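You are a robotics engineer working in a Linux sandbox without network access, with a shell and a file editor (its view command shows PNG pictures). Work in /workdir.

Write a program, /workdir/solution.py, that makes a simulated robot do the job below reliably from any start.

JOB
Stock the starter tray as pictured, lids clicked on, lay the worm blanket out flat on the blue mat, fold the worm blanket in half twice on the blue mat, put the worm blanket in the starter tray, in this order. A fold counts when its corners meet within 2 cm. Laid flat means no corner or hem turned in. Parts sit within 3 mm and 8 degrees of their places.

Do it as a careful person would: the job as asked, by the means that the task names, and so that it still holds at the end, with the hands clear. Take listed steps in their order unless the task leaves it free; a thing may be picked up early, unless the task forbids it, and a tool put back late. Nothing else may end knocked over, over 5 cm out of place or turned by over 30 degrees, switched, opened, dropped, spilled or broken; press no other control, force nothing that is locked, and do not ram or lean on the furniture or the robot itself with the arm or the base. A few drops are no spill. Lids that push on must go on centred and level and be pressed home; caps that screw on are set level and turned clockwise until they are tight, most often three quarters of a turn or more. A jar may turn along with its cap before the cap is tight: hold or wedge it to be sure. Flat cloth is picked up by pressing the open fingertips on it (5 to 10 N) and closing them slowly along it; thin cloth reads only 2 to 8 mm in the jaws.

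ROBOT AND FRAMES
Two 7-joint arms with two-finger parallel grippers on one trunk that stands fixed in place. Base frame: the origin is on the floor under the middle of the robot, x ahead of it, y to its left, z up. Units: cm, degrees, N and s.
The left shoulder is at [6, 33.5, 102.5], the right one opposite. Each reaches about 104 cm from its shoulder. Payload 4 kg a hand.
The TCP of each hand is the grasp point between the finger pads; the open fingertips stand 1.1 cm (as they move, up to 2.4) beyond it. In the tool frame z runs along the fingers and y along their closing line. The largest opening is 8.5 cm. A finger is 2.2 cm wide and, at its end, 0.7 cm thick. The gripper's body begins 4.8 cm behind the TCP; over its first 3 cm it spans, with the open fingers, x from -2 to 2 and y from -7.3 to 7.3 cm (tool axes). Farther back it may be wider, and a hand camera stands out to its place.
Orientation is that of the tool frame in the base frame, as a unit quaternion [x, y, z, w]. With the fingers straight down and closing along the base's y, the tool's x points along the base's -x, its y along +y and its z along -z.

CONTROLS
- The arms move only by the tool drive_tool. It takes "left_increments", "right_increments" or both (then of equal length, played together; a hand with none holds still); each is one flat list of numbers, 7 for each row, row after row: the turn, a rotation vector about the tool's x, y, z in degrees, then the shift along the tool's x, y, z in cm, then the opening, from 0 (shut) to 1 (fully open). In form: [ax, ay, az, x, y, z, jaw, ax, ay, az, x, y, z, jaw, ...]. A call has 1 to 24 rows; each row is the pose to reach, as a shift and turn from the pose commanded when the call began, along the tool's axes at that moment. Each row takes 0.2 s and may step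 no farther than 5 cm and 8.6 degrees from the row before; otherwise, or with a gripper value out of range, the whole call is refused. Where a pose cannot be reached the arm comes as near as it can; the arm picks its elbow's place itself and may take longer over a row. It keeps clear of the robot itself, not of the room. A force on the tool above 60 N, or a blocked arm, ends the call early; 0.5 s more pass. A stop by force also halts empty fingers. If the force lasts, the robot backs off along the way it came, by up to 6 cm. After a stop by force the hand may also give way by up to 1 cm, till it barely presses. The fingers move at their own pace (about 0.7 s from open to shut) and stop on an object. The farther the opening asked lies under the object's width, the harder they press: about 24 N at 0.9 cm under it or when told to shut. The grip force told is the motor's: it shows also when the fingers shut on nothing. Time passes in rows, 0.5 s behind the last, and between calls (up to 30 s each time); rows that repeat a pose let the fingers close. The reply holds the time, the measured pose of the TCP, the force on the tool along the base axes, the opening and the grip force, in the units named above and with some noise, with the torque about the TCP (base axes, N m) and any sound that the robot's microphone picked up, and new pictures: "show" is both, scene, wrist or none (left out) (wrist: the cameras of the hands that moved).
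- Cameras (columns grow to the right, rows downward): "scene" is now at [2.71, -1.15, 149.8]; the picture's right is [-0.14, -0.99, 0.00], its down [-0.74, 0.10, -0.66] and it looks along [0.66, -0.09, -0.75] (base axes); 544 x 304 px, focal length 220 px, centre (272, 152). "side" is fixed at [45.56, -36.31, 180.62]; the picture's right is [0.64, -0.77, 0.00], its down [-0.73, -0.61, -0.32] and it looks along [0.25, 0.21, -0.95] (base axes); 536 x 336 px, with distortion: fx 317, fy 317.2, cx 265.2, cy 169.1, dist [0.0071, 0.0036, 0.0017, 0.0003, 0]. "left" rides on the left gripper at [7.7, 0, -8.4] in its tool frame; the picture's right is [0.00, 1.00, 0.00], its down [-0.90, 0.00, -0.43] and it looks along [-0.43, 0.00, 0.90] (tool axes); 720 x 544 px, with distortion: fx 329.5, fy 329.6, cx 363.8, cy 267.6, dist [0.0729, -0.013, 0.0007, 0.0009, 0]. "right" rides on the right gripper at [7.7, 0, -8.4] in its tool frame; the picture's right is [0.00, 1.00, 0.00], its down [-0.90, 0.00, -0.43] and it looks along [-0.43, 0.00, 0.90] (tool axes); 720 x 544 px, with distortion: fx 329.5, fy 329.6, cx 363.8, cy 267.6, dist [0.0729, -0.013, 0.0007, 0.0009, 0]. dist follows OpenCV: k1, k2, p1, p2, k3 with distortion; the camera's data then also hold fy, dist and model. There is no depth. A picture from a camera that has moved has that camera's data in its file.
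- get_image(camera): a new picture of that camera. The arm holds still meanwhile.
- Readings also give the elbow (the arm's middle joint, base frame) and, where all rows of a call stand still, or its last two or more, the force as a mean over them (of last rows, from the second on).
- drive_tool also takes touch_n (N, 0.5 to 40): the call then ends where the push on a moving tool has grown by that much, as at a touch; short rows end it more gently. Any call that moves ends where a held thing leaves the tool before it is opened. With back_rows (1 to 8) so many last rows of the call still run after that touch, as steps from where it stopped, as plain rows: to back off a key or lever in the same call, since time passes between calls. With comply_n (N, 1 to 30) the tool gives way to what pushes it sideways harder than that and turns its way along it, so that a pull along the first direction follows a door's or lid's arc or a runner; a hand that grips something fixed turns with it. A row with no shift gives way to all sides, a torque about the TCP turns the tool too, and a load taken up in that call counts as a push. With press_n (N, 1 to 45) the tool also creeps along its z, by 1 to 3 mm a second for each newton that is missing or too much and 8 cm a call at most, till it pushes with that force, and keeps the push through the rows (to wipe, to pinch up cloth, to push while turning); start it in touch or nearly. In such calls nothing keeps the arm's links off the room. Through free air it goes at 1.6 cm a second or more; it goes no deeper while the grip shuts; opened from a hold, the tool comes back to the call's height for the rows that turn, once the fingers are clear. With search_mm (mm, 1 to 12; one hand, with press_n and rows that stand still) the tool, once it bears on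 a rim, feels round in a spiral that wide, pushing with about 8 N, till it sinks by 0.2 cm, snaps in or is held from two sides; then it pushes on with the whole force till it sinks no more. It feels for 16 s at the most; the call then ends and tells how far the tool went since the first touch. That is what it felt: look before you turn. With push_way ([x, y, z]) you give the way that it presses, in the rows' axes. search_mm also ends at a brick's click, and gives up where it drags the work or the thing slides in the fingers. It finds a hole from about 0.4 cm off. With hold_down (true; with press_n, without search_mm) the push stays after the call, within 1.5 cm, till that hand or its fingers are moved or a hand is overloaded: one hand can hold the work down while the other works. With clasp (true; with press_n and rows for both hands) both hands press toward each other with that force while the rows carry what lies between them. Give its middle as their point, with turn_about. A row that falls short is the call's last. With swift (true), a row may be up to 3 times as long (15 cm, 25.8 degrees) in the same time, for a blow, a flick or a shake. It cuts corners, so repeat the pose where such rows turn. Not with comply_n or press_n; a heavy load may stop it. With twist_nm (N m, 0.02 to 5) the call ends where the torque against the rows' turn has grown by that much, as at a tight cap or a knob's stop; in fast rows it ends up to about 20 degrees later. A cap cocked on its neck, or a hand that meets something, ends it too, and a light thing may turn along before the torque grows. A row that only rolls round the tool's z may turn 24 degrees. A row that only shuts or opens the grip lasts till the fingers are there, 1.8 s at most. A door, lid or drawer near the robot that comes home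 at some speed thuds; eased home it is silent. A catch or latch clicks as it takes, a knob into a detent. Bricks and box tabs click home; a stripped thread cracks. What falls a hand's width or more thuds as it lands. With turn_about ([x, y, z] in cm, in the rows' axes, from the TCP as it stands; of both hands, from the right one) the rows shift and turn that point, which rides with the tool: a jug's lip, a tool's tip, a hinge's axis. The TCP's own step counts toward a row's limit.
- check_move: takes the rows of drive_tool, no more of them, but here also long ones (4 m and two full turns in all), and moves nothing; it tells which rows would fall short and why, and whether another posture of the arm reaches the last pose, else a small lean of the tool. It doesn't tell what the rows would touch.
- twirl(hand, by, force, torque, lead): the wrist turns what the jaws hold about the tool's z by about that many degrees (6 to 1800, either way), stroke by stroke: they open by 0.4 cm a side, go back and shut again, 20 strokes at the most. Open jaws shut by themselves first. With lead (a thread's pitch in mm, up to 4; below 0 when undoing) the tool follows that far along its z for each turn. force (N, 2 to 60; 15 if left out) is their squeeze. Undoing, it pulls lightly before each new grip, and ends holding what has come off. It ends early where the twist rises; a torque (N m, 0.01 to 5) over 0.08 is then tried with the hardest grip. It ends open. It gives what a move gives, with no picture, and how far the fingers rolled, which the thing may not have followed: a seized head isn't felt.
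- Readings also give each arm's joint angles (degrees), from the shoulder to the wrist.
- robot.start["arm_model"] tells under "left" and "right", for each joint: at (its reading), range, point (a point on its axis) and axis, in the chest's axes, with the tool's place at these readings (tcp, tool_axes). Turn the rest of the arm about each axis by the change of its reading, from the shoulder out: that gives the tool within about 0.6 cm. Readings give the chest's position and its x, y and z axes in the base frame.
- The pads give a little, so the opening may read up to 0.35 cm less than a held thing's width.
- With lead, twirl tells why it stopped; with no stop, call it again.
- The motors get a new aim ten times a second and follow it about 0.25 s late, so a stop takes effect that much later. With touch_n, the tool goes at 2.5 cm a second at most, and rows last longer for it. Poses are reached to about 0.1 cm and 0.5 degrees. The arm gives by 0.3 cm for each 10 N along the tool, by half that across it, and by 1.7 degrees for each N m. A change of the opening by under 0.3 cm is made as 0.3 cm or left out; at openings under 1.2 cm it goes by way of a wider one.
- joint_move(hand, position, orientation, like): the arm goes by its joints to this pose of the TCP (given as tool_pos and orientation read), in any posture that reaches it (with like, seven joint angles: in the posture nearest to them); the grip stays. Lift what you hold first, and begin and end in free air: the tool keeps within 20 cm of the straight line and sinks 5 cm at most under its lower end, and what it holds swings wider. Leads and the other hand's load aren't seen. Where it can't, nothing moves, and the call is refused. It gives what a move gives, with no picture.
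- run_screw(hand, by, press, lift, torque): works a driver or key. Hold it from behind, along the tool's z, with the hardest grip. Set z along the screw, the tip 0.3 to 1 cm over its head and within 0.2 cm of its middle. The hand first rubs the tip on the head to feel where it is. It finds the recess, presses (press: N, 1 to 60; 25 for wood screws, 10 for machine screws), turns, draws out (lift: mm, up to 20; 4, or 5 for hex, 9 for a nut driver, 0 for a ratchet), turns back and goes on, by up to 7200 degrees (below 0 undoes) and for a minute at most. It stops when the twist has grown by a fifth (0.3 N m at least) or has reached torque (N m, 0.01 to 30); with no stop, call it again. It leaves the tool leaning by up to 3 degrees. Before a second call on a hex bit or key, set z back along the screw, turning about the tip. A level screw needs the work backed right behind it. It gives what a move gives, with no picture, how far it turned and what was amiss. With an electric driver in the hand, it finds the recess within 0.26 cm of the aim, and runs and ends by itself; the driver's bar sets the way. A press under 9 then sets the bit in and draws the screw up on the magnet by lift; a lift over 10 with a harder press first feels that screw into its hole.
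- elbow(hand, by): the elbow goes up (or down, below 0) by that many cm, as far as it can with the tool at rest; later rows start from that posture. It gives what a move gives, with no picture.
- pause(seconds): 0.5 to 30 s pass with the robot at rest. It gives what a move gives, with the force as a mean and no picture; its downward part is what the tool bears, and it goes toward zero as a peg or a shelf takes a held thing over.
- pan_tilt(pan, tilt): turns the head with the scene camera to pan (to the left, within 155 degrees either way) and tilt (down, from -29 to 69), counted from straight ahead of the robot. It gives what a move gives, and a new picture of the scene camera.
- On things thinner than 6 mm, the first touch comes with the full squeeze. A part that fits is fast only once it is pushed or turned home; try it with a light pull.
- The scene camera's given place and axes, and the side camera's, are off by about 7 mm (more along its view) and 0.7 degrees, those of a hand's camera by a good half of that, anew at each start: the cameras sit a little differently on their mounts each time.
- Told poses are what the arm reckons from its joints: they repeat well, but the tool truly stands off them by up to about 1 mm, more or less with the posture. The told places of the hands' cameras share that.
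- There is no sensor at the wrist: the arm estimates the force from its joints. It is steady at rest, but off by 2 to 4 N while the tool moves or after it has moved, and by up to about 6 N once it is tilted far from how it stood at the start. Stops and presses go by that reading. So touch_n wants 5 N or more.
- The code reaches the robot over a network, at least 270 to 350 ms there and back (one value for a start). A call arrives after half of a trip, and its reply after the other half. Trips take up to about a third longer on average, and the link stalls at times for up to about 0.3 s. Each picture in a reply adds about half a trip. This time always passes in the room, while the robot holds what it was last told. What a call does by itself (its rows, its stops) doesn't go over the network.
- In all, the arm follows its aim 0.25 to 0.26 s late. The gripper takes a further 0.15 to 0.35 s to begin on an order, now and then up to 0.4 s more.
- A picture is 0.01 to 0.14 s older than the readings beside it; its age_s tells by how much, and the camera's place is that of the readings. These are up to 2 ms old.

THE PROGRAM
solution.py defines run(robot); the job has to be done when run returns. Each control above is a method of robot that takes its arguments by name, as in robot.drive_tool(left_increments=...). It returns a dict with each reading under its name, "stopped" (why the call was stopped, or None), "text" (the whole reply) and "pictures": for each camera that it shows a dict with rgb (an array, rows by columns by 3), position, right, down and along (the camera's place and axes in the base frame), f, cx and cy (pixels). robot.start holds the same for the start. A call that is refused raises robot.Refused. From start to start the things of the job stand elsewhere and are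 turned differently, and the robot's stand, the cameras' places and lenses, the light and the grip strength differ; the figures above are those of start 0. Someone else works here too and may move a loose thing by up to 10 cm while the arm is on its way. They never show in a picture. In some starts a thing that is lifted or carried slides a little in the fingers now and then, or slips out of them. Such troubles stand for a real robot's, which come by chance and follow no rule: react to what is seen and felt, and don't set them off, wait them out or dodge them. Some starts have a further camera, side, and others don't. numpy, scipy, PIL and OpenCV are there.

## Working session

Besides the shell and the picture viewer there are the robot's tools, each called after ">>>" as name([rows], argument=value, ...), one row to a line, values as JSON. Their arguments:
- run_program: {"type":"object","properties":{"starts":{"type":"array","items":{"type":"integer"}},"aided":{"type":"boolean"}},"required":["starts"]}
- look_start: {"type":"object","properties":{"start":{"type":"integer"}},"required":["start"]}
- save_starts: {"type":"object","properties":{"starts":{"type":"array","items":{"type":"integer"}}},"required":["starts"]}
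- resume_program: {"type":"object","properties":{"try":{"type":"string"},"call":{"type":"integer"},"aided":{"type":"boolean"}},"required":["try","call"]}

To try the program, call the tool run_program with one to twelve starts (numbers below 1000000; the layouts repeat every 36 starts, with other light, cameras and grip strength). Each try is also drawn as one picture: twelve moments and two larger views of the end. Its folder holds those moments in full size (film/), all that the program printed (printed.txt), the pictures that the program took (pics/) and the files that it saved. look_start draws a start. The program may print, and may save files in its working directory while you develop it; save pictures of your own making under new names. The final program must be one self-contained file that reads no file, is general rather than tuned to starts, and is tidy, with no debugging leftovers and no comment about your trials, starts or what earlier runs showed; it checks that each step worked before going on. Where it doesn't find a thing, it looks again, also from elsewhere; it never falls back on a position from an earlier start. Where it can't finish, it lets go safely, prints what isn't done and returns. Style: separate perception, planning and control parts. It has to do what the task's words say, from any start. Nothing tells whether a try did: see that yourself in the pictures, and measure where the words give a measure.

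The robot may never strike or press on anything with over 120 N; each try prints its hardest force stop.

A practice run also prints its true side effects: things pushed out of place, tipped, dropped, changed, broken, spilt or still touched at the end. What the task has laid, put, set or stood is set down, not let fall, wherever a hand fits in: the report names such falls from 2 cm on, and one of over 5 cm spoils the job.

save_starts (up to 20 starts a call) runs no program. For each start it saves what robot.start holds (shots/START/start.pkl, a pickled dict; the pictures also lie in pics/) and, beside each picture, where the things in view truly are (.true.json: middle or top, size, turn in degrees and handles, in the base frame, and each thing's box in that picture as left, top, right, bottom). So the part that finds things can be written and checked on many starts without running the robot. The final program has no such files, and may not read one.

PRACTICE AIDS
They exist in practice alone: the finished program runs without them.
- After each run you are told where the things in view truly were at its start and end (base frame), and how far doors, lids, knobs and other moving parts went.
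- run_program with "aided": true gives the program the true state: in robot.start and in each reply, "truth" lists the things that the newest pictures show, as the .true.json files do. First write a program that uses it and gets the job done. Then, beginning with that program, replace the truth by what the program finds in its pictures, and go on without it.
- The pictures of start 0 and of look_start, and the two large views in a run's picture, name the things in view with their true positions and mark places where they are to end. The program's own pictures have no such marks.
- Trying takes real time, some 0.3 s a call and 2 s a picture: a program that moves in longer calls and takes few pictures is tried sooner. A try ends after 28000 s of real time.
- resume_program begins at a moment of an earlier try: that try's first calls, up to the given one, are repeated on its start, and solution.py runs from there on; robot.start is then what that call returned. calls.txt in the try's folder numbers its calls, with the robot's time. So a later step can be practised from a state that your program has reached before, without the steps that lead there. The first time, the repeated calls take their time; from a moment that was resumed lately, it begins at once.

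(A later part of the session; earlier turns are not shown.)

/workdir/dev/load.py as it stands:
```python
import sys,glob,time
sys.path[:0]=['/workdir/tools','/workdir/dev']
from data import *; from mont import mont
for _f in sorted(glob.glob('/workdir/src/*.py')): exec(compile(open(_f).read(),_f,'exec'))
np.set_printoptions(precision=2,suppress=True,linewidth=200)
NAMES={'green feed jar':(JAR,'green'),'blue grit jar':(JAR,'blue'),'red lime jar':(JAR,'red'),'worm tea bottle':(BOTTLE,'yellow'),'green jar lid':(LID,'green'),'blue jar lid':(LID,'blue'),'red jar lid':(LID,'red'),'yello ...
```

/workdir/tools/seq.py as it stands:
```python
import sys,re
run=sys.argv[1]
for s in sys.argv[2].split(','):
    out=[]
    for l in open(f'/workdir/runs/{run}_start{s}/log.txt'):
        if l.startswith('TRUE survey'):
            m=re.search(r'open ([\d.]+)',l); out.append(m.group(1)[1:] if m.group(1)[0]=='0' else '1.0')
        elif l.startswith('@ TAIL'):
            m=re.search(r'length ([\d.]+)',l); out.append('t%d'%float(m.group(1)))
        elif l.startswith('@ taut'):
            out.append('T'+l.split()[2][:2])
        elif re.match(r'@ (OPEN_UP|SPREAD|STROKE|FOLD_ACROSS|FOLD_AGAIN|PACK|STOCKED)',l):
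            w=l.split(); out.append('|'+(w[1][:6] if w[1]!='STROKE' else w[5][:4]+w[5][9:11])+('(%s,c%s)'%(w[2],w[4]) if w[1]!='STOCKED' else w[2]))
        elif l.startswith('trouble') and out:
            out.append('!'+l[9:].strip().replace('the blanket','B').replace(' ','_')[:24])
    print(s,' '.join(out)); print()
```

```bash
cd /workdir; cat src/60_stock.py
```

```text
# ======================================================================== the job: stocking the tray

TABLE_NEAR = 74.0                   # about; the true height is measured
WORK_AREA = (49, 92, -52, 30)       # x0, x1, y0, y1 of the table top within the right hand's reach


def attempt(step, tries, recover=lambda: None):
    """Run a step until it goes through without trouble."""
    for left in reversed(range(tries)):
        try:
            return step()
        except FAULTS as trouble:
            print("trouble:", trouble)
            recover()
            if not left:
                raise


class Stocker:
    """Puts the containers in their rings and the lids on them, with the right hand."""

    TRAY_VIEWS = (((66, -28, 104), 0, 20), ((66, -40, 100), 0, 25), ((66, -10, 104), 20, 25))
    RING_VIEWS = (((-2, 1, 15), 0, 20), ((-5, -4, 15), 55, 20), ((-5, 5, 15), -55, 25), ((-5, 3, 19), 0, 42))
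    CONTAINER_VIEWS = (((68, -28, 97), 0, 0), ((65, -38, 98), -30, 0), ((64, -8, 98), 30, 8),
                       ((46, -25, 100), 0, 28), ((50, -2, 100), 30, 30), ((62, -30, 104), 0, 40))
    LID_VIEWS = (((56, -28, 100), 0, 20), ((58, -6, 102), 20, 25), ((70, -30, 102), 0, 25)) + CONTAINER_VIEWS

    def __init__(self, arms):
        self.arms = arms
        self.table = TABLE_NEAR
        self.rings = {}
        self.filled = {colour: 0 for colour in KIT}     # parts in place at each ring
        self.tried = set()

    def view_from(self, tcp, yaw, pitch, jaw=None):
        self.arms.go("right", tcp, hand_axes(yaw, pitch), jaw)
        return self.arms.look("right")

    def find_tray(self):
        """Find the rings, and by them the table's height and the seat of the right camera."""
        for spot in self.TRAY_VIEWS:
            views = [self.view_from(*spot, FULL_OPEN)]
            rings = find_rings(views[0], self.table + TRAY_FLOOR, WORK_AREA)
            if rings is None:
                continue
            middle = np.mean(list(rings.values()), axis=0)
            views += [self.view_from(middle + shift, yaw, pitch) for shift, yaw, pitch in self.RING_VIEWS]
            seated = seat_camera(views, rings)
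            if seated:
                self.arms.mount["right"], self.rings = seated
                self.table = self.rings["red"][2] - TRAY_FLOOR
                return
        raise Trouble("the tray's rings were not found")

    def follow_tray(self):
        """Find the tray again, by its rings and by what stands in them."""
        for spot in self.TRAY_VIEWS:
            view, seen = self.view_from(*spot, FULL_OPEN), {}
            for colour, ring in self.rings.items():
                level = self.filled[colour] - 1
                shape, up = (KIT[colour][level], seat_height(colour, level)) if level >= 0 else (RING, 0)
                foot, score = sweep(view, shape, colour, ring[2] + up, np.repeat(ring[:2], 2) + [-11, 11, -11, 11])
                if score > 0.15:
                    seen[colour] = foot - up * UP
            rings = refit(self.rings, seen)
            if rings:
                self.rings = rings
                return
        raise Trouble("the tray was not found again")

    def seated_parts(self):
        return [(ring, 2.0, KIT[colour][0].height + 0.6) for colour, ring in self.rings.items() if self.filled[colour]]

    def floor(self, places):
        """Height of what a loose part rests on at these places."""
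        middle, along, inward = tray_frame(self.rings)
        inside = (np.abs((places - middle - 13.3 * inward) @ np.array([along, inward]).T) < (10.75, 16.5)).all(axis=-1)
        return self.table + TRAY_FLOOR * inside

    def find_parts(self, colour, level):
        """Foot of the wanted loose part, and the other loose parts of its kind as obstacles."""
        loose = [c for c in KIT if self.filled[c] == level]
        found = {}
        for count, spot in enumerate(self.LID_VIEWS if level else self.CONTAINER_VIEWS):
            view = self.view_from(*spot, FULL_OPEN)
            for c in loose:
                foot, score = sweep(view, KIT[c][level], c, self.table, WORK_AREA)
                if score > max((0.33, 0.5)[level], found.get(c, (None, 0))[1]):
                    found[c] = foot, score
            if colour in found and (len(found) == len(loose) or count >= 3):
                others = [(found[c][0], KIT[c][level].radius, KIT[c][level].height) for c in found if c != colour]
                return xyz(found[colour][0], self.floor(found[colour][0][:2])), others
        raise Trouble(f"the {colour} {KIT[colour][level].name} was not found")

    def survey_loose(self, colour, level):
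        """The part however it lies, or None; also the free spots near the table's front, and the obstacles."""
        views = [self.view_from(*spot, FULL_OPEN) for spot in self.LID_VIEWS[:6]]
        parts = {}
        for view, c, k in product(views, KIT, (0, 1)):
            if k >= self.filled[c] and ((c, k) not in parts or parts[c, k].score < 0.75):
                part = sweep_part(view, KIT[c][k], c, self.floor, WORK_AREA)
                if part and part.score > (parts[c, k].score if (c, k) in parts else 0.4):
                    parts[c, k] = part
        wanted = parts.pop((colour, level), None)
        places = grid(np.arange(WORK_AREA[0], 68.0), np.arange(WORK_AREA[2], 20.0))
        table, mat, blanket = bare_ground(views, places, self.table)
        obstacles = ([part.obstacle() for part in parts.values()] + self.seated_parts() + posts(self.rings, self.table)
                     + [(xyz(p, self.table), 1, 7) for p in places[blanket & (self.floor(places) == self.table)][::2]])
        spots = [xyz(spot, z) for bare, z in ((table, self.table), (mat & (colour != "blue"), self.table + MAT_THICK))
                 for spot in places[::2, ::2][binary_erosion(bare, np.ones((7, 7)))[::2, ::2]]
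                 if all(dist(spot, p[:2]) > r + 4 for p, r, _ in obstacles)]
        middle, along, inward = tray_frame(self.rings)
        return wanted, sorted(spots, key=lambda spot: dist(spot[:2], middle + 16 * inward - 21 * along))[:12], obstacles

    def study(self, colour, part):
        """Look at the part from close by, from above and toward either end."""
        along = part.top if part.lying else np.array([0, 1, 0])
        views = [self.view_from(part.middle + [-4, 0, 11] + 7 * k * along, 0, 25, FULL_OPEN) for k in (0, 1, -1)]
        return study_part(views, colour, part, self.floor)

    def shift_part(self, part, first, last, middle):
        """Take the part by the first grip and set it down at middle by the last one."""
        arms, high = self.arms, self.table + 16
        start, end = first.tcp(part.middle), last.tcp(middle)
        arms.move({"right": [(xyz(start, high), first.axes, first.opening), (start + 2 * UP, None, None)]})
        if arms.go("right", start, step=0.5, touch_n=8):
            arms.rise(["right"], 0.3)
        arms.go("right", jaw=2 * part.shape.radius - 1.1, hold=2)
        self.check_held(part.shape)
        arms.move({"right": [(xyz(start, high), None, None),
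                             (xyz((start + end) / 2, high), hand_axes((first.yaw + last.yaw) / 2, 20), None),
                             (xyz(end, high), last.axes, None), (end + 1.5 * UP, None, None)]}, step=2.5, hold=1)
        arms.go("right", end - 0.3 * UP, step=0.3, touch_n=6)
        arms.go("right", jaw=last.opening, least_rows=3, hold=3)
        arms.move({"right": [(xyz(end, high), None, None), (xyz(end, high + 8), hand_axes(0, 15), None)]}, step=3)
        arms.unwind("right")

    def stand_up(self, colour, level):
        """Put a part that has fallen over back on its foot."""
        part, spots, obstacles = self.survey_loose(colour, level)
        part, name = part and self.study(colour, part), f"the {colour} {KIT[colour][level].name}"
        for _ in range(6):
            if part is None or part.top[2] > 0.5:
                return
            plans = (plan for plan in plan_righting(part, spots, obstacles)[:12] if self.arms.can_move({"right": [
                (grip.tcp(at), grip.axes, grip.opening) for grip, at in zip(plan, (part.middle, plan[2]))]}))
            first, last, middle = next(plans, (None, None, None))
            if first is None:
                break
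            self.shift_part(part, first, last, middle)
            part = replace(part, middle=middle, top=last.axes @ first.axes.T @ part.top)
            seen = self.study(colour, part)
            if seen is None and part.top[2] < 0.5:
                break
            part = seen
        raise Trouble(f"{name} could not be put back on its foot")

    def take(self, colour, level):
        """Grip the part. Returns the grip, the part's foot and the obstacles about it."""
        arms, shape = self.arms, KIT[colour][level]
        foot, others = self.find_parts(colour, level)
        obstacles = others + self.seated_parts() + posts(self.rings, self.table)
        grip = plan_grip(shape, foot, self.rings[colour], obstacles)
        hover = grip.tcp(foot) + max(shape.height - grip.offset[2] + 4.0, 4.0) * UP
        arms.move({"right": [(xyz(hover, self.table + 16), grip.axes, grip.opening), (hover, None, None)]})
        view = arms.look("right")
        foot, seen = pin_down(view, shape, foot)
        if seen < 0.45 and paint_score(view, shape, colour, foot) < 0.85:
            raise Trouble(f"the {colour} {shape.name} is no longer where it was seen")
        arms.go("right", xyz(grip.tcp(foot), hover[2]))
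        if arms.go("right", grip.tcp(foot), step=0.5, touch_n=8):
            if arms.tcp("right")[2] > grip.tcp(foot)[2] + 0.5:
                raise Trouble("the fingers met something on their way down")
            arms.rise(["right"], 0.5)
        arms.go("right", jaw=2 * shape.radius - 1.1, hold=2)
        self.check_held(shape)
        held, seen = pin_down(arms.look("right"), shape, foot, 0.4)
        return grip, held if seen > 0.35 else foot, obstacles

    def holds(self, shape):
        return abs(self.arms.width("right") - 2 * shape.radius + 0.1) < 0.4

    def check_held(self, shape):
        if not self.holds(shape):
            raise Trouble(f"the {shape.name} is not in the fingers")

    def sight_seat(self, view, colour, level):
        """Foot of the empty ring, or of the container in it; the tray may have shifted."""
        shape = (RING, KIT[colour][0])[level]
        guess = self.rings[colour]
        if not level:
            guess, score = best_of(lambda p: match(view, RING, colour, p), box(guess, (2, 2, 0), 0.15))
        foot, seen = pin_down(view, shape, guess, (0.2, 1.0)[level])
        if seen < 0.45 or (not level and score < 0.3):
            return None
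        self.rings = {c: ring + foot - self.rings[colour] for c, ring in self.rings.items()}
        return foot

    def bring(self, colour, level):
        """Bring one part to its place and leave it there; failing that, set it back."""
        arms, shape = self.arms, KIT[colour][level]
        grip, foot, obstacles = self.take(colour, level)
        in_hand = arms.axes("right").T @ (foot - arms.tcp("right"))
        upright = turn(UP, -grip.yaw) @ arms.axes("right")
        seat_up, rim_up = seat_height(colour, level), (RING.height, LID_DEPTH)[level]
        seat = self.rings[colour] + seat_up * UP
        high = carry_height(foot, seat + [-4, 0, 0], obstacles + [(seat, 2.0, rim_up + 1)])
        try:
            for _ in range(4):
                arms.rise(["right"], high - (arms.tcp("right") + arms.axes("right") @ in_hand)[2], step=2.5)
                arms.go("right", xyz(self.rings[colour] + [-4, 0, 0], high) - upright @ in_hand, upright, step=2.5)
                self.check_held(shape)
                view = arms.look("right")
                base = self.sight_seat(view, colour, level)
                held = sag(view, shape, arms.tcp("right") + arms.axes("right") @ in_hand)
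                in_hand = arms.axes("right").T @ (held - arms.tcp("right"))
                if base is not None and self.seat_part(base + seat_up * UP - upright @ in_hand, rim_up, level):
                    return self.let_go(shape)
            raise Trouble(f"the {colour} {shape.name} would not go home")
        except FAULTS:
            if self.holds(shape):
                self.set_back(grip, foot, high, in_hand)
            raise

    def seat_part(self, home, rim_up, level):
        """Lower the held part till the TCP is at home; a lid is also pressed on. Tells whether it got there."""
        arms, snaps = self.arms, self.arms.snaps

        def short():
            return arms.tcp("right")[2] - home[2]

        arms.move({"right": [(xyz(home, arms.tcp("right")[2]), None, None), (home + (rim_up + 0.7) * UP, None, None)]},
                  step=2.5, hold=1)
        arms.go("right", home - 0.7 * UP, step=0.4, touch_n=7)
        if short() > 0.45:
            arms.press_down(["right"], 8, 4)
        if short() > 0.55:
            arms.press_down(["right"], 10, 3, search_mm=4)
        if level and short() < 0.7:
            arms.press_down(["right"], 24, 6)
            arms.press_down(["right"], 2, 6)
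        return short() < 0.55 or arms.snaps > snaps

    def let_go(self, shape):
        self.arms.go("right", jaw=2 * shape.radius + 1.0, hold=2)
        self.arms.rise(["right"], 7, step=2)

    def set_back(self, grip, foot, high, in_hand):
        """Put the held part down where it came from."""
        arms = self.arms
        down = foot - grip.axes @ in_hand
        over = down + (high - foot[2]) * UP
        arms.move({"right": [(xyz(arms.tcp("right"), over[2]), None, None), (over, grip.axes, None),
                             (down + 1.5 * UP, None, None)]}, step=2.5)
        arms.go("right", down - 0.3 * UP, step=0.4, touch_n=6)
        arms.go("right", jaw=grip.opening, hold=2)

    def seen_in_place(self, colour, level):
        """Look from the side whether the part stands at its place."""
        shape, place = KIT[colour][level], self.rings[colour] + seat_height(colour, level) * UP
        height = max(place[2] + shape.height + 5.5, self.table + 13)
        for shift, yaw in (((-4, 9), -20), ((-12, 3), 0)):
            view = self.view_from(xyz(place[:2] + shift, height), yaw, 25, FULL_OPEN)
            foot, seen = pin_down(view, shape, place)
            if dist(foot, place) < 0.9 and seen * paint_score(view, shape, colour, foot) > 0.235:
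                self.rings[colour] = xyz(foot, self.rings[colour][2])
                return True
        return False

    def click_lid(self, colour):
        """Push a lid that lies on its container home with the shut fingertips."""
        arms, snaps = self.arms, self.arms.snaps
        top = self.rings[colour] + (seat_height(colour, 1) + KIT[colour][1].height) * UP
        arms.move({"right": [toe_pose("right", top + up * UP, 0, 10, 0) for up in (7, 1.2)]}, step=2.5, hold=2)
        arms.press_down(["right"], 32, 12)
        arms.press_down(["right"], 4, 6)
        proud = arms.toe("right")[2] - top[2]
        arms.rise(["right"], 6)
        if arms.snaps == snaps and proud > 0.15:
            raise Trouble(f"the {colour} lid did not click on")

    def install(self, colour, level):
        snaps, tried = self.arms.snaps, (colour, level) in self.tried
        self.tried.add((colour, level))
        if tried:
            self.follow_tray()
        if not (tried and self.seen_in_place(colour, level)):
            if tried:
                self.stand_up(colour, level)
            self.bring(colour, level)
            if not self.seen_in_place(colour, level):
                raise Trouble(f"the {colour} {KIT[colour][level].name} is not seen in its place")
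        if level and self.arms.snaps == snaps:
            self.click_lid(colour)
        self.filled[colour] = level + 1

    def back_off(self):
        """After trouble: open the fingers and lift the hand clear."""
        self.arms.go("right", jaw=max(self.arms.jaw["right"], self.arms.width("right") + 1.0), hold=2)
        self.arms.go("right", xyz(self.arms.tcp("right"), max(self.arms.tcp("right")[2], self.table + 16)), step=3)

    def stock(self):
        attempt(self.find_tray, 2, self.back_off)
        for level in (0, 1):
            for colour in sorted(KIT, key=lambda c: -self.rings[c][0]):
                attempt(lambda: self.install(colour, level), 6, self.back_off)
```

```bash
cd /workdir; python tools/packs.py 036 | cut -c1-220
```

```text
036_start73 w0.52/8.48 | w0.52/0.57 | mat 1.6/1.6(z0.9) s2.44 m0.5 | w0.47/0.31 | mat 1.5/1.7(z1.0) s2.24 m0.7 | !the fingers did not c | mat 1.8/1.9(z0.9) s3.54 m2.2 | !the fingers did not c | mat 2.1/2.1(z0.8) s0.71 m2
036_start74 w0.3/8.51 | w0.3/0.27 | mat 2.6/2.6(z1.7) s4.56 m3.1 | !the blanket does not  | mat 2.6/2.6(z1.7) s4.66 m3.1
036_start75 w0.19/8.52 | !the lower layer was n
036_start75 w0.24/8.52 | w0.24/0.24 | mat 3.1/3.1(z0.5) s4.30 m1.5 | mat 3.1/3.1(z0.5) s4.10 m1.5 | !the corners of the se | mat 3.1/3.1(z0.5) s3.64 m1.3
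036_start76 w0.25/8.53 | w0.25/0.61 | mat 3.8/3.8(z0.4) s4.65 m2.4 | mat 3.8/3.8(z0.4) s4.73 m2.4 | !the blanket does not  | mat 3.8/3.8(z0.4) s4.56 m2.4
036_start76 w0.22/8.53 | w0.22/0.47 | mat 3.3/3.3(z0.3) s4.22 m2.2 | mat 3.3/3.3(z0.3) s4.30 m2.2 | !the corners of the se | mat 3.3/3.3(z0.3) s4.86 m2.2
036_start77 w0.36/8.53 | w0.36/0.22 | mat 2.7/2.8(z1.0) s1.24 m0.6 | w0.36/0.29 | mat 2.5/2.6(z1.3) s2.92 m0.9 | w0.47/0.32 | mat 3.3/3.3(z1.1) s3.93 m1.3 | !the corners of the se | mat 3.3/3.3(z1.1) s3.32 m1.2
036_start77 w0.25/8.53 | w0.25/0.25 | mat 4.8/5.0(z1.8) s5.91 m3.3 | !the blanket does not  | mat 4.8/5.0(z1.8) s6.11 m3.2
036_start78 w0.36/8.52 | w0.36/0.24 | mat 3.1/3.2(z1.3) s4.38 m1.9 | mat 3.1/3.2(z1.3) s4.42 m2.0 | !the corners of the se | mat 3.1/3.2(z1.3) s4.41 m1.9
036_start79 w0.32/8.5 | w0.32/0.21 | mat 2.5/2.6(z1.0) s3.65 m2.1 | w0.35/0.21 | mat 2.5/2.5(z0.9) s2.61 m0.8 | w0.38/0.24 | mat 1.8/2.0(z1.0) s1.81 m1.0 | w0.35/0.28 | BAY 1.9/2.0(z0.9) s0.76 m0.5 | DONE
036_start79 w0.28/8.5 | w0.28/0.21 | mat 1.8/1.8(z0.7) s1.73 m0.7 | w0.35/0.28 | mat 1.9/1.9(z0.6) s1.64 m0.7 | w0.32/0.35 | mat 1.9/1.9(z0.7) s1.46 m0.6 | w0.32/0.38 | BAY 1.7/1.7(z0.4) s1.22 m1.7 | DONE
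036_start80 !the blanket does not 
036_start80 w0.4/8.48 | w0.4/0.44
036_start81 w0.24/8.52 | !the lower layer was n
036_start81 !the blanket does not 
036_start81 w0.2/8.52 | !the lower layer was n
036_start81 w0.24/8.52 | w0.24/0.2 | mat 4.6/4.6(z0.6) s5.79 m2.1 | mat 4.6/4.6(z0.6) s6.01 m2.3 | !the corners of the se | mat 4.6/4.6(z0.6) s6.02 m2.2
036_start82 w0.44/8.53 | w0.28/0.2 | mat 2.9/3.2(z1.3) s4.47 m1.5 | mat 2.9/3.2(z1.3) s4.58 m1.5 | !the corners of the se | mat 2.9/3.2(z1.3) s4.77 m1.6
036_start82 w0.48/8.53 | w0.28/0.2 | mat 2.4/2.5(z1.0) s2.78 m1.5 | w0.4/0.2 | mat 3.5/3.6(z0.8) s3.05 m1.6 | w0.28/0.24 | mat 3.9/4.0(z0.7) s3.42 m1.9 | w0.4/0.16 | mat 4.8/4.8(z0.6) s4.44 m2.1 | !the corners of the se 
036_start83 w0.23/8.53 | w0.23/0.21 | mat 1.4/1.4(z1.2) s1.75 m0.9 | w0.39/0.52 | mat 2.5/2.6(z1.2) s2.38 m1.5 | w0.36/0.44 | mat 2.2/2.3(z1.0) s2.17 m1.2 | w0.52/0.52 | mat 3.4/3.4(z1.2) s3.04 m1.8 | !the corners of the
036_start83 w0.44/8.53 | w0.44/0.21 | mat 1.3/2.0(z1.5) s1.63 m2.4 | w0.52/0.73 | mat 2.1/2.5(z1.4) s2.48 m1.5 | w0.57/0.31 | mat 2.9/3.2(z1.4) s3.05 m1.2
```

```bash
cd /workdir; cat tools/show.py; grep -n "" runs/036_start72/log.txt | cut -c1-170 | tail -60
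```

```text
# show.py run start pattern first count cols scale [crop] -> v/a.png ; marks true blanket corners
exec(open('/workdir/dev/load.py').read())
import re
def marked(m,crop=None):
    d=picture(m['file']); v=View(d,(m['mount'] or {}).get(m['cam'])); im=d['rgb'][:,:,::-1].copy()
    im=np.clip(im.astype(float)*min(2.0,200/np.percentile(im,95)),0,255).astype(np.uint8)
    b=m['T'].get('worm blanket')
    if b:
        for i,c in enumerate(b['own_corners']):
            u=v.project(np.array(c)).astype(int); cv2.circle(im,tuple(u),3,(0,0,255),-1); cv2.putText(im,str(i),tuple(u+[4,-4]),0,0.6,(0,255,0),2)
    return im if crop is None else im[crop[2]:crop[3],crop[0]:crop[1]]
def pick(run,s,pat): return [m for m in shots(f'{run}_start{s}') if re.search(pat,m['who']+' '+m['cam'])]
if __name__=='__main__':
    run,ss,pat,sl,cols,scale=sys.argv[1:7]; crop=[int(x) for x in sys.argv[7].split(',')] if len(sys.argv)>7 else None
    ims=[];lab=[]
    for s in ss.split(','):
        ms=pick(run,s,pat); ms=eval(f'ms[{sl}]') if ':' in sl else [ms[int(i)] for i in sl.split(',') if -len(ms)<=int(i)<len(ms)]
        for m in ms: ims.append(marked(m,crop)); lab.append(f"s{s} #{m['n']} {m['cam'][0]} {m['who'].split('<')[0]}")
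    cv2.imwrite('v/a.png',mont(ims,int(cols),float(scale),lab))
242:238 t391/703 seen_in_place:1768<install<stock  r[ 58.25 -39.83  88.96] F[0 2 2] w8.48 g0   
243:239 PIC seen_in_place:1768<install<stock right
244:240 t393/706 survey_loose:1602<stand_up<install  r[ 56.03 -27.97 100.02] F[ 0 -1  1] w8.48 g0   
245:241 PIC survey_loose:1602<stand_up<install right
246:242 t396/710 survey_loose:1602<stand_up<install  r[ 57.88  -6.05 101.89] F[-1 -1  2] w8.48 g0   
247:243 PIC survey_loose:1602<stand_up<install right
248:244 t399/714 survey_loose:1602<stand_up<install  r[ 70.03 -30.06 102.03] F[ 0 -1  1] w8.48 g0   
249:245 PIC survey_loose:1602<stand_up<install right
250:246 t401/718 survey_loose:1602<stand_up<install  r[ 67.96 -28.    96.85] F[0 0 3] w8.48 g0   
251:247 PIC survey_loose:1602<stand_up<install right
252:248 t404/722 survey_loose:1602<stand_up<install  r[ 65.07 -37.98  98.15] F[-1  0  1] w8.48 g0   
253:249 PIC survey_loose:1602<stand_up<install right
254:250 t408/727 survey_loose:1602<stand_up<install  r[63.9  -8.18 97.97] F[1 1 2] w8.48 g0   
255:251 PIC survey_loose:1602<stand_up<install right
256:252 t412/734 study:1623<stand_up<install  r[ 52.9  -13.61  85.82] F[2 1 2] w8.48 g0   
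257:253 PIC study:1623<stand_up<install right
258:254 t413/737 study:1623<stand_up<install  r[53.04 -6.78 85.78] F[ 0 -2  1] w8.48 g0   
259:255 PIC study:1623<stand_up<install right
260:256 t416/742 study:1623<stand_up<install  r[ 52.88 -20.77  85.69] F[ 0 -2  1] w8.48 g0   
261:257 PIC study:1623<stand_up<install right
262:258 t418/746 find_parts:1590<take<bring  r[ 55.88 -27.99  99.94] F[ 2 -1  1] w8.48 g0   
263:259 PIC find_parts:1590<take<bring right
264:260 t422/751 take:1670<bring<install  r[ 69.94 -41.45  81.22] F[0 0 0] w3.92 g0   
265:261 PIC take:1671<bring<install right
266:trouble: the yellow cap is no longer where it was seen
267:262 t424/756 back_off:1804<stock<run  r[ 69.91 -41.42  81.21] F[1 0 0] w4.92 g0   
268:263 t426/757 back_off:1805<stock<run  r[ 69.96 -41.37  90.04] F[0 1 1] w4.92 g0   
269:264 t429/759 follow_tray:1563<install<stock  r[ 65.93 -28.04 103.95] F[0 0 1] w8.52 g0   
270:265 PIC follow_tray:1563<install<stock right
271:266 t431/763 seen_in_place:1768<install<stock  r[ 66.34 -33.94  89.08] F[1 1 3] w8.52 g0   
272:267 PIC seen_in_place:1768<install<stock right
273:268 t433/766 seen_in_place:1768<install<stock  r[ 58.43 -39.78  89.07] F[ 0 -1  1] w8.52 g0   
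274:269 PIC seen_in_place:1768<install<stock right
275:270 t436/769 survey_loose:1602<stand_up<install  r[ 55.97 -28.01  99.99] F[ 0 -1  1] w8.52 g0   
276:271 PIC survey_loose:1602<stand_up<install right
277:272 t438/772 survey_loose:1602<stand_up<install  r[ 57.96  -5.97 101.94] F[ 1 -1  2] w8.52 g0   
278:273 PIC survey_loose:1602<stand_up<install right
279:274 t442/776 survey_loose:1602<stand_up<install  r[ 70.15 -29.92 102.09] F[1 0 0] w8.52 g0   
280:275 PIC survey_loose:1602<stand_up<install right
281:276 t444/779 survey_loose:1602<stand_up<install  r[ 68.   -27.96  97.07] F[0 0 0] w8.52 g0   
282:277 PIC survey_loose:1602<stand_up<install right
283:278 t447/783 survey_loose:1602<stand_up<install  r[ 65.02 -38.    97.91] F[0 1 0] w8.52 g0   
284:279 PIC survey_loose:1602<stand_up<install right
285:280 t450/787 survey_loose:1602<stand_up<install  r[63.92 -7.95 97.94] F[0 1 0] w8.52 g0   
286:281 PIC survey_loose:1602<stand_up<install right
287:282 t453/792 study:1623<stand_up<install  r[ 53.16 -13.86  85.84] F[ 0 -1  0] w8.52 g0   
288:283 PIC study:1623<stand_up<install right
289:284 t455/795 study:1623<stand_up<install  r[52.9  -6.64 85.66] F[1 0 2] w8.52 g0   
290:285 PIC study:1623<stand_up<install right
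291:286 t457/798 study:1623<stand_up<install  r[ 53.02 -20.89  85.81] F[ 1 -3  2] w8.52 g0   
292:287 PIC study:1623<stand_up<install right
293:288 t460/801 find_parts:1590<take<bring  r[ 56.   -28.11  99.93] F[0 0 1] w8.52 g0   
294:289 PIC find_parts:1590<take<bring right
295:290 t464/806 take:1670<bring<install  r[ 69.86 -41.38  81.09] F[ 2 -1  1] w3.92 g0   
296:291 PIC take:1671<bring<install right
297:trouble: the yellow cap is no longer where it was seen
298:292 t467/809 back_off:1804<stock<run  r[ 69.86 -41.36  81.13] F[ 2 -1  1] w4.92 g0   
299:293 t468/811 back_off:1805<stock<run  r[ 69.87 -41.37  90.04] F[1 0 2] w4.92 g0   
300:gave up (the yellow cap is no longer where it was seen); not done: the yellow cap, laying the blanket out flat, the first fold, the second fold, putting the blanket i
301:TRUE END [[65.1, 10.3, 74.3], [60.9, -3.6, 75.1], [66.4, 13.2, 79.0], [67.2, 19.8, 74.3]] open 0.23 top 80.8 dist [14.5, 18.1, 8.1, 9.7, 5.7, 24.2]
```

```bash
cd /workdir; python tools/seq.py 036 73,74,75,76,77,78,79,80,81,82,83 | sed 's/(t\([0-9]*\),c[0-9]*)/\1/g' | cut -c1-900
```

```text
73 |STOCKEt343 .25 |OPEN_U360 t40 T38 t44 T40 .56 |SPREAD491 T35 .82 |wipe548 .9 |wipe566 .93 |wipe583 .94 |SPREAD600 !the_fingers_did_not_catc .93 |wipe642 .96 |wipe658 .96 |SPREAD675 !stopped_in_row_2_(left_h !the_fingers_did_not_catc .95 |wipe713 .96 |wipe729 .97 |SPREAD746 !the_fingers_did_not_catc .95 |wipe786 .95 |wipe804 .96 |SPREAD821 T34 .95 |wipe873 .99 |FOLD_A890 |FOLD_A926 .5 |PACK992 .26 .26 !the_fingers_did_not_catc |PACK1076 .25 !the_fingers_did_not_catc |PACK1122 .22 !the_fingers_did_not_catc |PACK1166 .2 !B_does_not_lie_as_it_sho .2 |OPEN_U1186 !B's_lowest_point_was_not .17 |OPEN_U1244 !the_fingers_did_not_catc .18 |OPEN_U1286 !B's_lowest_point_was_not .21 |OPEN_U1348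 t29 t43

74 |STOCKEt278 .23 |OPEN_U294 t33 t39 T36 t43 T24 t46 T30 !two_opposite_corners_wer .28 |OPEN_U520 !B's_lowest_point_was_not .2 |OPEN_U578 !the_fingers_did_not_catc .21 |OPEN_U614 !the_fingers_did_not_catc .22 |OPEN_U649 !the_fingers_did_not_catc .22 |OPEN_U682 !the_fingers_did_not_catc .22 |OPEN_U718 t24 t36 t38 T38 .5 |SPREAD891 T34 .88 |wipe942 .98 |FOLD_A960 |FOLD_A997 .49 |PACK1064 .26 !B_does_not_lie_as_it_sho .26 |OPEN_U1088 t44 T37 t39 T38 t36

75 |STOCKEt352 .23 |OPEN_U368 t35 t48 T40 .57 |SPREAD481 T32 .9 |SPREAD536 T35 .86 |wipe584 .99 |FOLD_A600 |FOLD_A639 .51 |dres643 .5 !the_lower_layer_was_not_ |FOLD_A698 .49 |dres700 .49 |PACK783 .27 .27 !the_corners_of_the_secon .27 |OPEN_U808 !the_fingers_did_not_catc .27 |OPEN_U843 t42 T40 .59 |OPEN_U919 t40 !stopped_in_row_6_(left_h .14 |OPEN_U1004 !the_fingers_did_not_catc .14 |OPEN_U1043 t30 t37 t33 t38 T35 !two_opposite_corners_wer .31 |OPEN_U1268 t28 t48 T40

76 |STOCKEt340 .22 |OPEN_U358 t31 t32 t34 t36 T36 !two_opposite_corners_wer .24 |OPEN_U606 t22 t44 T40 .55 |SPREAD738 !the_fingers_did_not_catc .54 |SPREAD785 T35 .91 |wipe838 .97 |wipe853 1.0 |FOLD_A870 |FOLD_A909 .51 |PACK978 .27 .27 !B_does_not_lie_as_it_sho .27 |OPEN_U1003 t42 T40 .54 |OPEN_U1084 t49 T40 .57 |SPREAD1166 T35 .89 |wipe1213 .99 |unro_u1230 .95 |wipe1245 1.0 |FOLD_A1262 |FOLD_A1298 .51 |dres1304 .5 |PACK1381 .27 .27 !the_corners_of_the_secon .27 |OPEN_U1407

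77 |STOCKEt276 .23 |OPEN_U294 t35 t36 t44 T40 .55 |OPEN_U459 t45 T40 .58 |SPREAD531 T35 .92 |wipe575 .99 |FOLD_A590 |FOLD_A625 .51 |PACK699 .25 .26 .27 !the_corners_of_the_secon .27 |OPEN_U796 t40 T40 .53 |SPREAD866 !stopped_in_row_3_(left_h !the_fingers_did_not_catc .53 |SPREAD909 T31 .9 |wipe959 .95 |wipe975 .95 |unro_u992 .86 |wipe1006 .94 |wipe1023 .96 |SPREAD1042 T36 .88 |wipe1088 .95 |unro_o1104 .83 |wipe1123 .92 |wipe1141 .96 |wipe1156 .97 |unro_u1174 .92 |wipe1188 .96 |wipe1208 .99 |FOLD_A1223 |FOLD_A1260 .5 |PACK1336 .26 !B_does_not_lie_as_it_sho .26 |OPEN_U1358 t41 T40 .53 |SPREAD1430 !stopped_in_row_4_(left_h

78 |STOCKEt362 .23 |OPEN_U380 t43 T40 .54 |SPREAD459 T31 .78 |wipe515 .89 |wipe531 .9 |unro_u548 .78 |SPREAD564 T31 .86 |wipe624 .91 |wipe640 .95 |wipe657 .97 |unro_u673 .91 |wipe688 .98 |wipe704 1.0 |FOLD_A721 !the_fingers_did_not_catc .91 |wipe767 .99 |wipe782 1.0 |FOLD_A800 |FOLD_A838 .52 |dres843 .51 |dres856 .5 |PACK945 .27 .27 !the_corners_of_the_secon .27 |OPEN_U971 t46 T40 .56 |SPREAD1043 !the_fingers_did_not_catc .55 |SPREAD1084 !the_fingers_did_not_catc .55 |OPEN_U1126 t33 t37 T34 t34 t38 T33 !two_opposite_corners_wer .21 |OPEN_U1364 !the_fingers_did_not_catc .22 |OPEN_U1405 t35

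79 |STOCKEt304 .24 |OPEN_U320 t34 t46 T40 .57 |SPREAD448 !stopped_in_row_3_(left_h T33 .82 |wipe502 .92 |wipe520 .96 |wipe538 .93 |unro_o554 .79 |wipe573 .92 |wipe593 .99 |FOLD_A610 !the_fingers_did_not_catc .91 |wipe656 .97 |wipe674 1.0 |FOLD_A691 |FOLD_A731 .52 |dres736 .51 |dres749 .5 |PACK820 .27 .26 .26 .26 .26 .26 |OPEN_U978 t40 T40 .5 |SPREAD1055 T31 .9 |wipe1105 .96 |wipe1123 .99 |unro_u1140 .95 |wipe1161 1.0 |FOLD_A1178 |FOLD_A1214 .51 |dres1218 .49 |PACK1283 .26 .25 .26 .25 .25 .25 |OPEN_U1435 t38

80 |STOCKEt281 .2 |OPEN_U296 t45 T40 .56 |SPREAD369 T32 .77 |wipe419 .88 |wipe436 .92 |wipe454 .94 |SPREAD471 !stopped_in_row_1_(right_ T35 .93 |wipe520 1.0 |FOLD_A536 !the_fingers_did_not_catc .91 |wipe581 .99 |wipe598 1.0 |FOLD_A613 !stopped_in_row_8_(left_h !the_fingers_did_not_catc .92 |wipe656 .99 |wipe676 1.0 |FOLD_A691 |FOLD_A728 .53 |dres733 .54 |dres751 .57 !B_does_not_lie_as_it_sho .57 |OPEN_U781 t41 T39 .47 |OPEN_U857 t35 t35 t35 t35 T36 !two_opposite_corners_wer .22 |OPEN_U1079 !the_fingers_did_not_catc .22 |OPEN_U1120 t26 t45 T40 .56 |SPREAD1252 T35 .92 |wipe1296 .98 |FOLD_A1313 |FOLD_A1350 .5

81 |STOCKEt283 .23 |OPEN_U299 t33 t38 T40 .51 |SPREAD433 !the_fingers_did_not_catc .48 |SPREAD486 T31 .77 |wipe538 .92 |wipe556 .93 |unro_u573 .84 |wipe596 .95 |wipe613 .99 |unro_u632 .92 |wipe650 .97 |wipe667 .99 |unro_u684 .93 |wipe703 .97 |wipe720 .99 |SPREAD738 !stopped_in_row_4_(left_h .96 |SPREAD778 !stopped_in_row_6_(left_h T35 .87 |wipe835 .92 |wipe851 .99 |FOLD_A870 |FOLD_A905 .51 !the_lower_layer_was_not_ |FOLD_A955 .48 |dres957 .48 |dres970 .48 |dres982 .48 |dres998 .48 !B_does_not_lie_as_it_sho .48 |OPEN_U1021 t41 T40 .57 |SPREAD1099 T30 .9 |SPREAD1147 T35 .9 |wipe1192 .93 |wipe1208 1.0 |unro_u1227 .98 |wipe1241 1.0 |unro_u1257 .96 |wipe1271 1.0 |unro_u1287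 .96 |wipe1301 1.0 |FOLD_A1317 |FOLD_A1354 .51 !the_lower_layer_was_not_ |FOLD_A1400 .49 |PACK1460 .27 .27 !the_corners_of_the_secon .27 |OPEN_U1486 t46 T40 .53 |OPEN_U1565 t43

82 |STOCKEt278 .25 |OPEN_U292 t28 t45 T40 .54 |SPREAD427 T32 .81 |SPREAD474 T30 .78 |SPREAD520 !stopped_in_row_2_(left_h !the_fingers_did_not_catc .75 |wipe564 .83 |wipe584 .86 |unro_u600 .7 |wipe624 .81 |wipe642 .95 |wipe660 1.0 |FOLD_A678 !the_fingers_did_not_catc .92 |wipe729 1.0 |FOLD_A747 |FOLD_A782 .51 |PACK859 .27 .27 !the_corners_of_the_secon .27 |OPEN_U883 t44 T40 .57 |SPREAD955 !the_fingers_did_not_catc .56 |SPREAD1000 T29 .77 |wipe1052 .88 |wipe1070 .93 |wipe1087 .99 |FOLD_A1106 |FOLD_A1142 .5 |PACK1210 .26 .27 .27 .27 !the_corners_of_the_secon .27 |OPEN_U1346 t45 T40 .57 |SPREAD1419 !stopped_in_row_6_(left_h

83 |STOCKEt296 .24 |OPEN_U313 !B's_lowest_point_was_not .18 |OPEN_U370 t35 t41 T40 .56 |SPREAD511 T33 .89 |SPREAD572 !the_fingers_did_not_catc .86 |wipe620 .96 |unro_u637 .91 |wipe650 1.0 |FOLD_A666 |FOLD_A704 .51 |PACK779 .26 .26 .26 .26 !the_corners_of_the_secon .26 |OPEN_U914 t40 T40 .52 |SPREAD993 T35 .73 |SPREAD1043 !the_fingers_did_not_catc .69 |wipe1090 .76 |wipe1109 .83 |wipe1127 .91 |wipe1145 .93 |SPREAD1162 !the_fingers_did_not_catc .89 |wipe1202 .99 |wipe1219 .98 |FOLD_A1236 |FOLD_A1273 .5 |PACK1347 .26 .25 .26
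```

```bash
cd /workdir; python tools/packs.py 035 | cut -c1-200; ls runs | tail -40 | tr '\n' ' '
```

```text
035_start84 !stopped in row 3 (lef
035_start84 !the corners of the fi
035_start84 w0.23/8.51 | w0.23/0.32 | mat 2.0/2.5(z2.0) s0.84 m0.3 | mat 1.8/2.1(z1.7) s0.96 m0.3 | w0.32/0.37 | BAY 2.9/3.0(z1.4) s2.18 m1.4 | DONE
035_start85 w0.32/8.48 | w0.29/0.2 | mat 1.4/1.9(z1.2) s1.25 m0.6 | mat 1.5/1.9(z1.1) s0.97 m0.7 | !the fingers did not c | mat 1.6/1.8(z1.1) s0.81 m1.4 | mat 1.6/1.8(z1.0) s0.77 m1.4 | !the fingers d
035_start86 w0.51/8.5 | w0.51/0.39 | mat 1.1/1.4(z0.9) s1.67 m0.3 | mat 1.2/1.4(z0.9) s1.88 m0.4 | w0.43/0.39 | BAY 1.6/1.7(z1.0) s1.24 m0.6 | DONE
035_start87 w0.27/8.51 | !the fingers did not c
035_start87 !the corners of the fi
035_start87 w0.27/8.51 | w0.27/0.19 | mat 1.8/1.9(z1.0) s1.79 m0.8 | mat 1.9/1.9(z0.9) s1.96 m1.1 | w0.42/0.27 | BAY 1.2/1.3(z1.0) s0.76 m0.5 | DONE
035_start88 w0.33/8.48 | w0.26/0.2 | mat 1.8/1.8(z0.6) s2.36 m1.1 | !the corners of the fo | mat 1.8/1.8(z0.6) s2.21 m1.0
035_start88 w0.26/8.51 | w0.26/0.2
035_start89 w0.32/8.5 | w0.32/0.24 | mat 1.3/1.4(z1.3) s0.83 m1.1 | mat 1.4/1.4(z1.1) s0.89 m1.2 | w0.59/0.45 | BAY 0.9/1.7(z1.5) s0.59 m0.4 | DONE
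035_start90 w0.37/8.49 | w0.32/0.21 | mat 2.0/2.7(z2.6) s1.51 m0.5 | mat 2.4/2.7(z1.6) s1.84 m0.5 | !the fingers did not c | mat 2.6/2.8(z1.5) s0.60 m1.6 | mat 2.7/2.8(z1.3) s1.00 m1.6 | !the fingers 
035_start91 w0.29/8.53 | w0.23/0.2 | mat 2.1/2.3(z1.0) s3.11 m1.2 | !the corners of the fo | mat 2.1/2.3(z1.0) s3.22 m1.4
035_start92 !stopped in row 4 (lef | w0.26/8.51 | w0.26/0.2 | mat 2.4/2.6(z1.8) s2.09 m0.5 | mat 2.2/2.5(z1.6) s2.25 m0.5 | !the corners of the fo | mat 2.2/2.5(z1.6) s2.26 m0.5
035_start92 w0.49/8.48 | w0.43/0.33
035_start93 w0.32/8.51 | w0.29/0.51 | mat 1.3/1.3(z0.5) s1.01 m0.3 | mat 1.2/1.2(z0.5) s1.04 m0.3 | w0.35/0.38 | BAY 1.2/1.2(z0.5) s1.02 m0.7 | DONE
035_start93 w0.26/8.51 | w0.26/0.35 | mat 2.2/2.3(z1.6) s2.07 m1.5 | mat 2.2/2.3(z1.2) s2.25 m1.7 | !the corners of the fo | mat 2.2/2.3(z1.2) s2.14 m1.5
035_start94 w0.56/8.52 | w0.56/0.2 | mat 1.9/2.1(z0.8) s2.04 m1.0 | mat 1.8/2.0(z0.8) s1.93 m0.9 | w0.44/0.44 | BAY 1.2/1.6(z1.1) s1.73 m0.6 | DONE
035_start95 w0.4/8.51 | w0.4/0.2 | mat 1.5/2.7(z2.6) s2.17 m0.8 | mat 1.6/1.6(z1.2) s1.97 m0.7 | !the fingers did not c | mat 2.7/2.7(z1.3) s2.73 m1.4 | !the corners of the fo | mat 2.7/2.7(z1.3) s2.7
031_start58 031_start59 032_start59 033_start59 034_start0 034_start1 034_start10 034_start11 034_start2 034_start3 034_start4 034_start5 034_start6 034_start7 034_start8 034_start9 035_start84 035_start85 035_start86 035_start87 035_start88 035_start89 035_start90 035_start91 035_start92 035_start93 035_start94 035_start95 036_start72 036_start73 036_start74 036_start75 036_start76 036_start77 036_start78 036_start79 036_start80 036_start81 036_start82 036_start83 
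```

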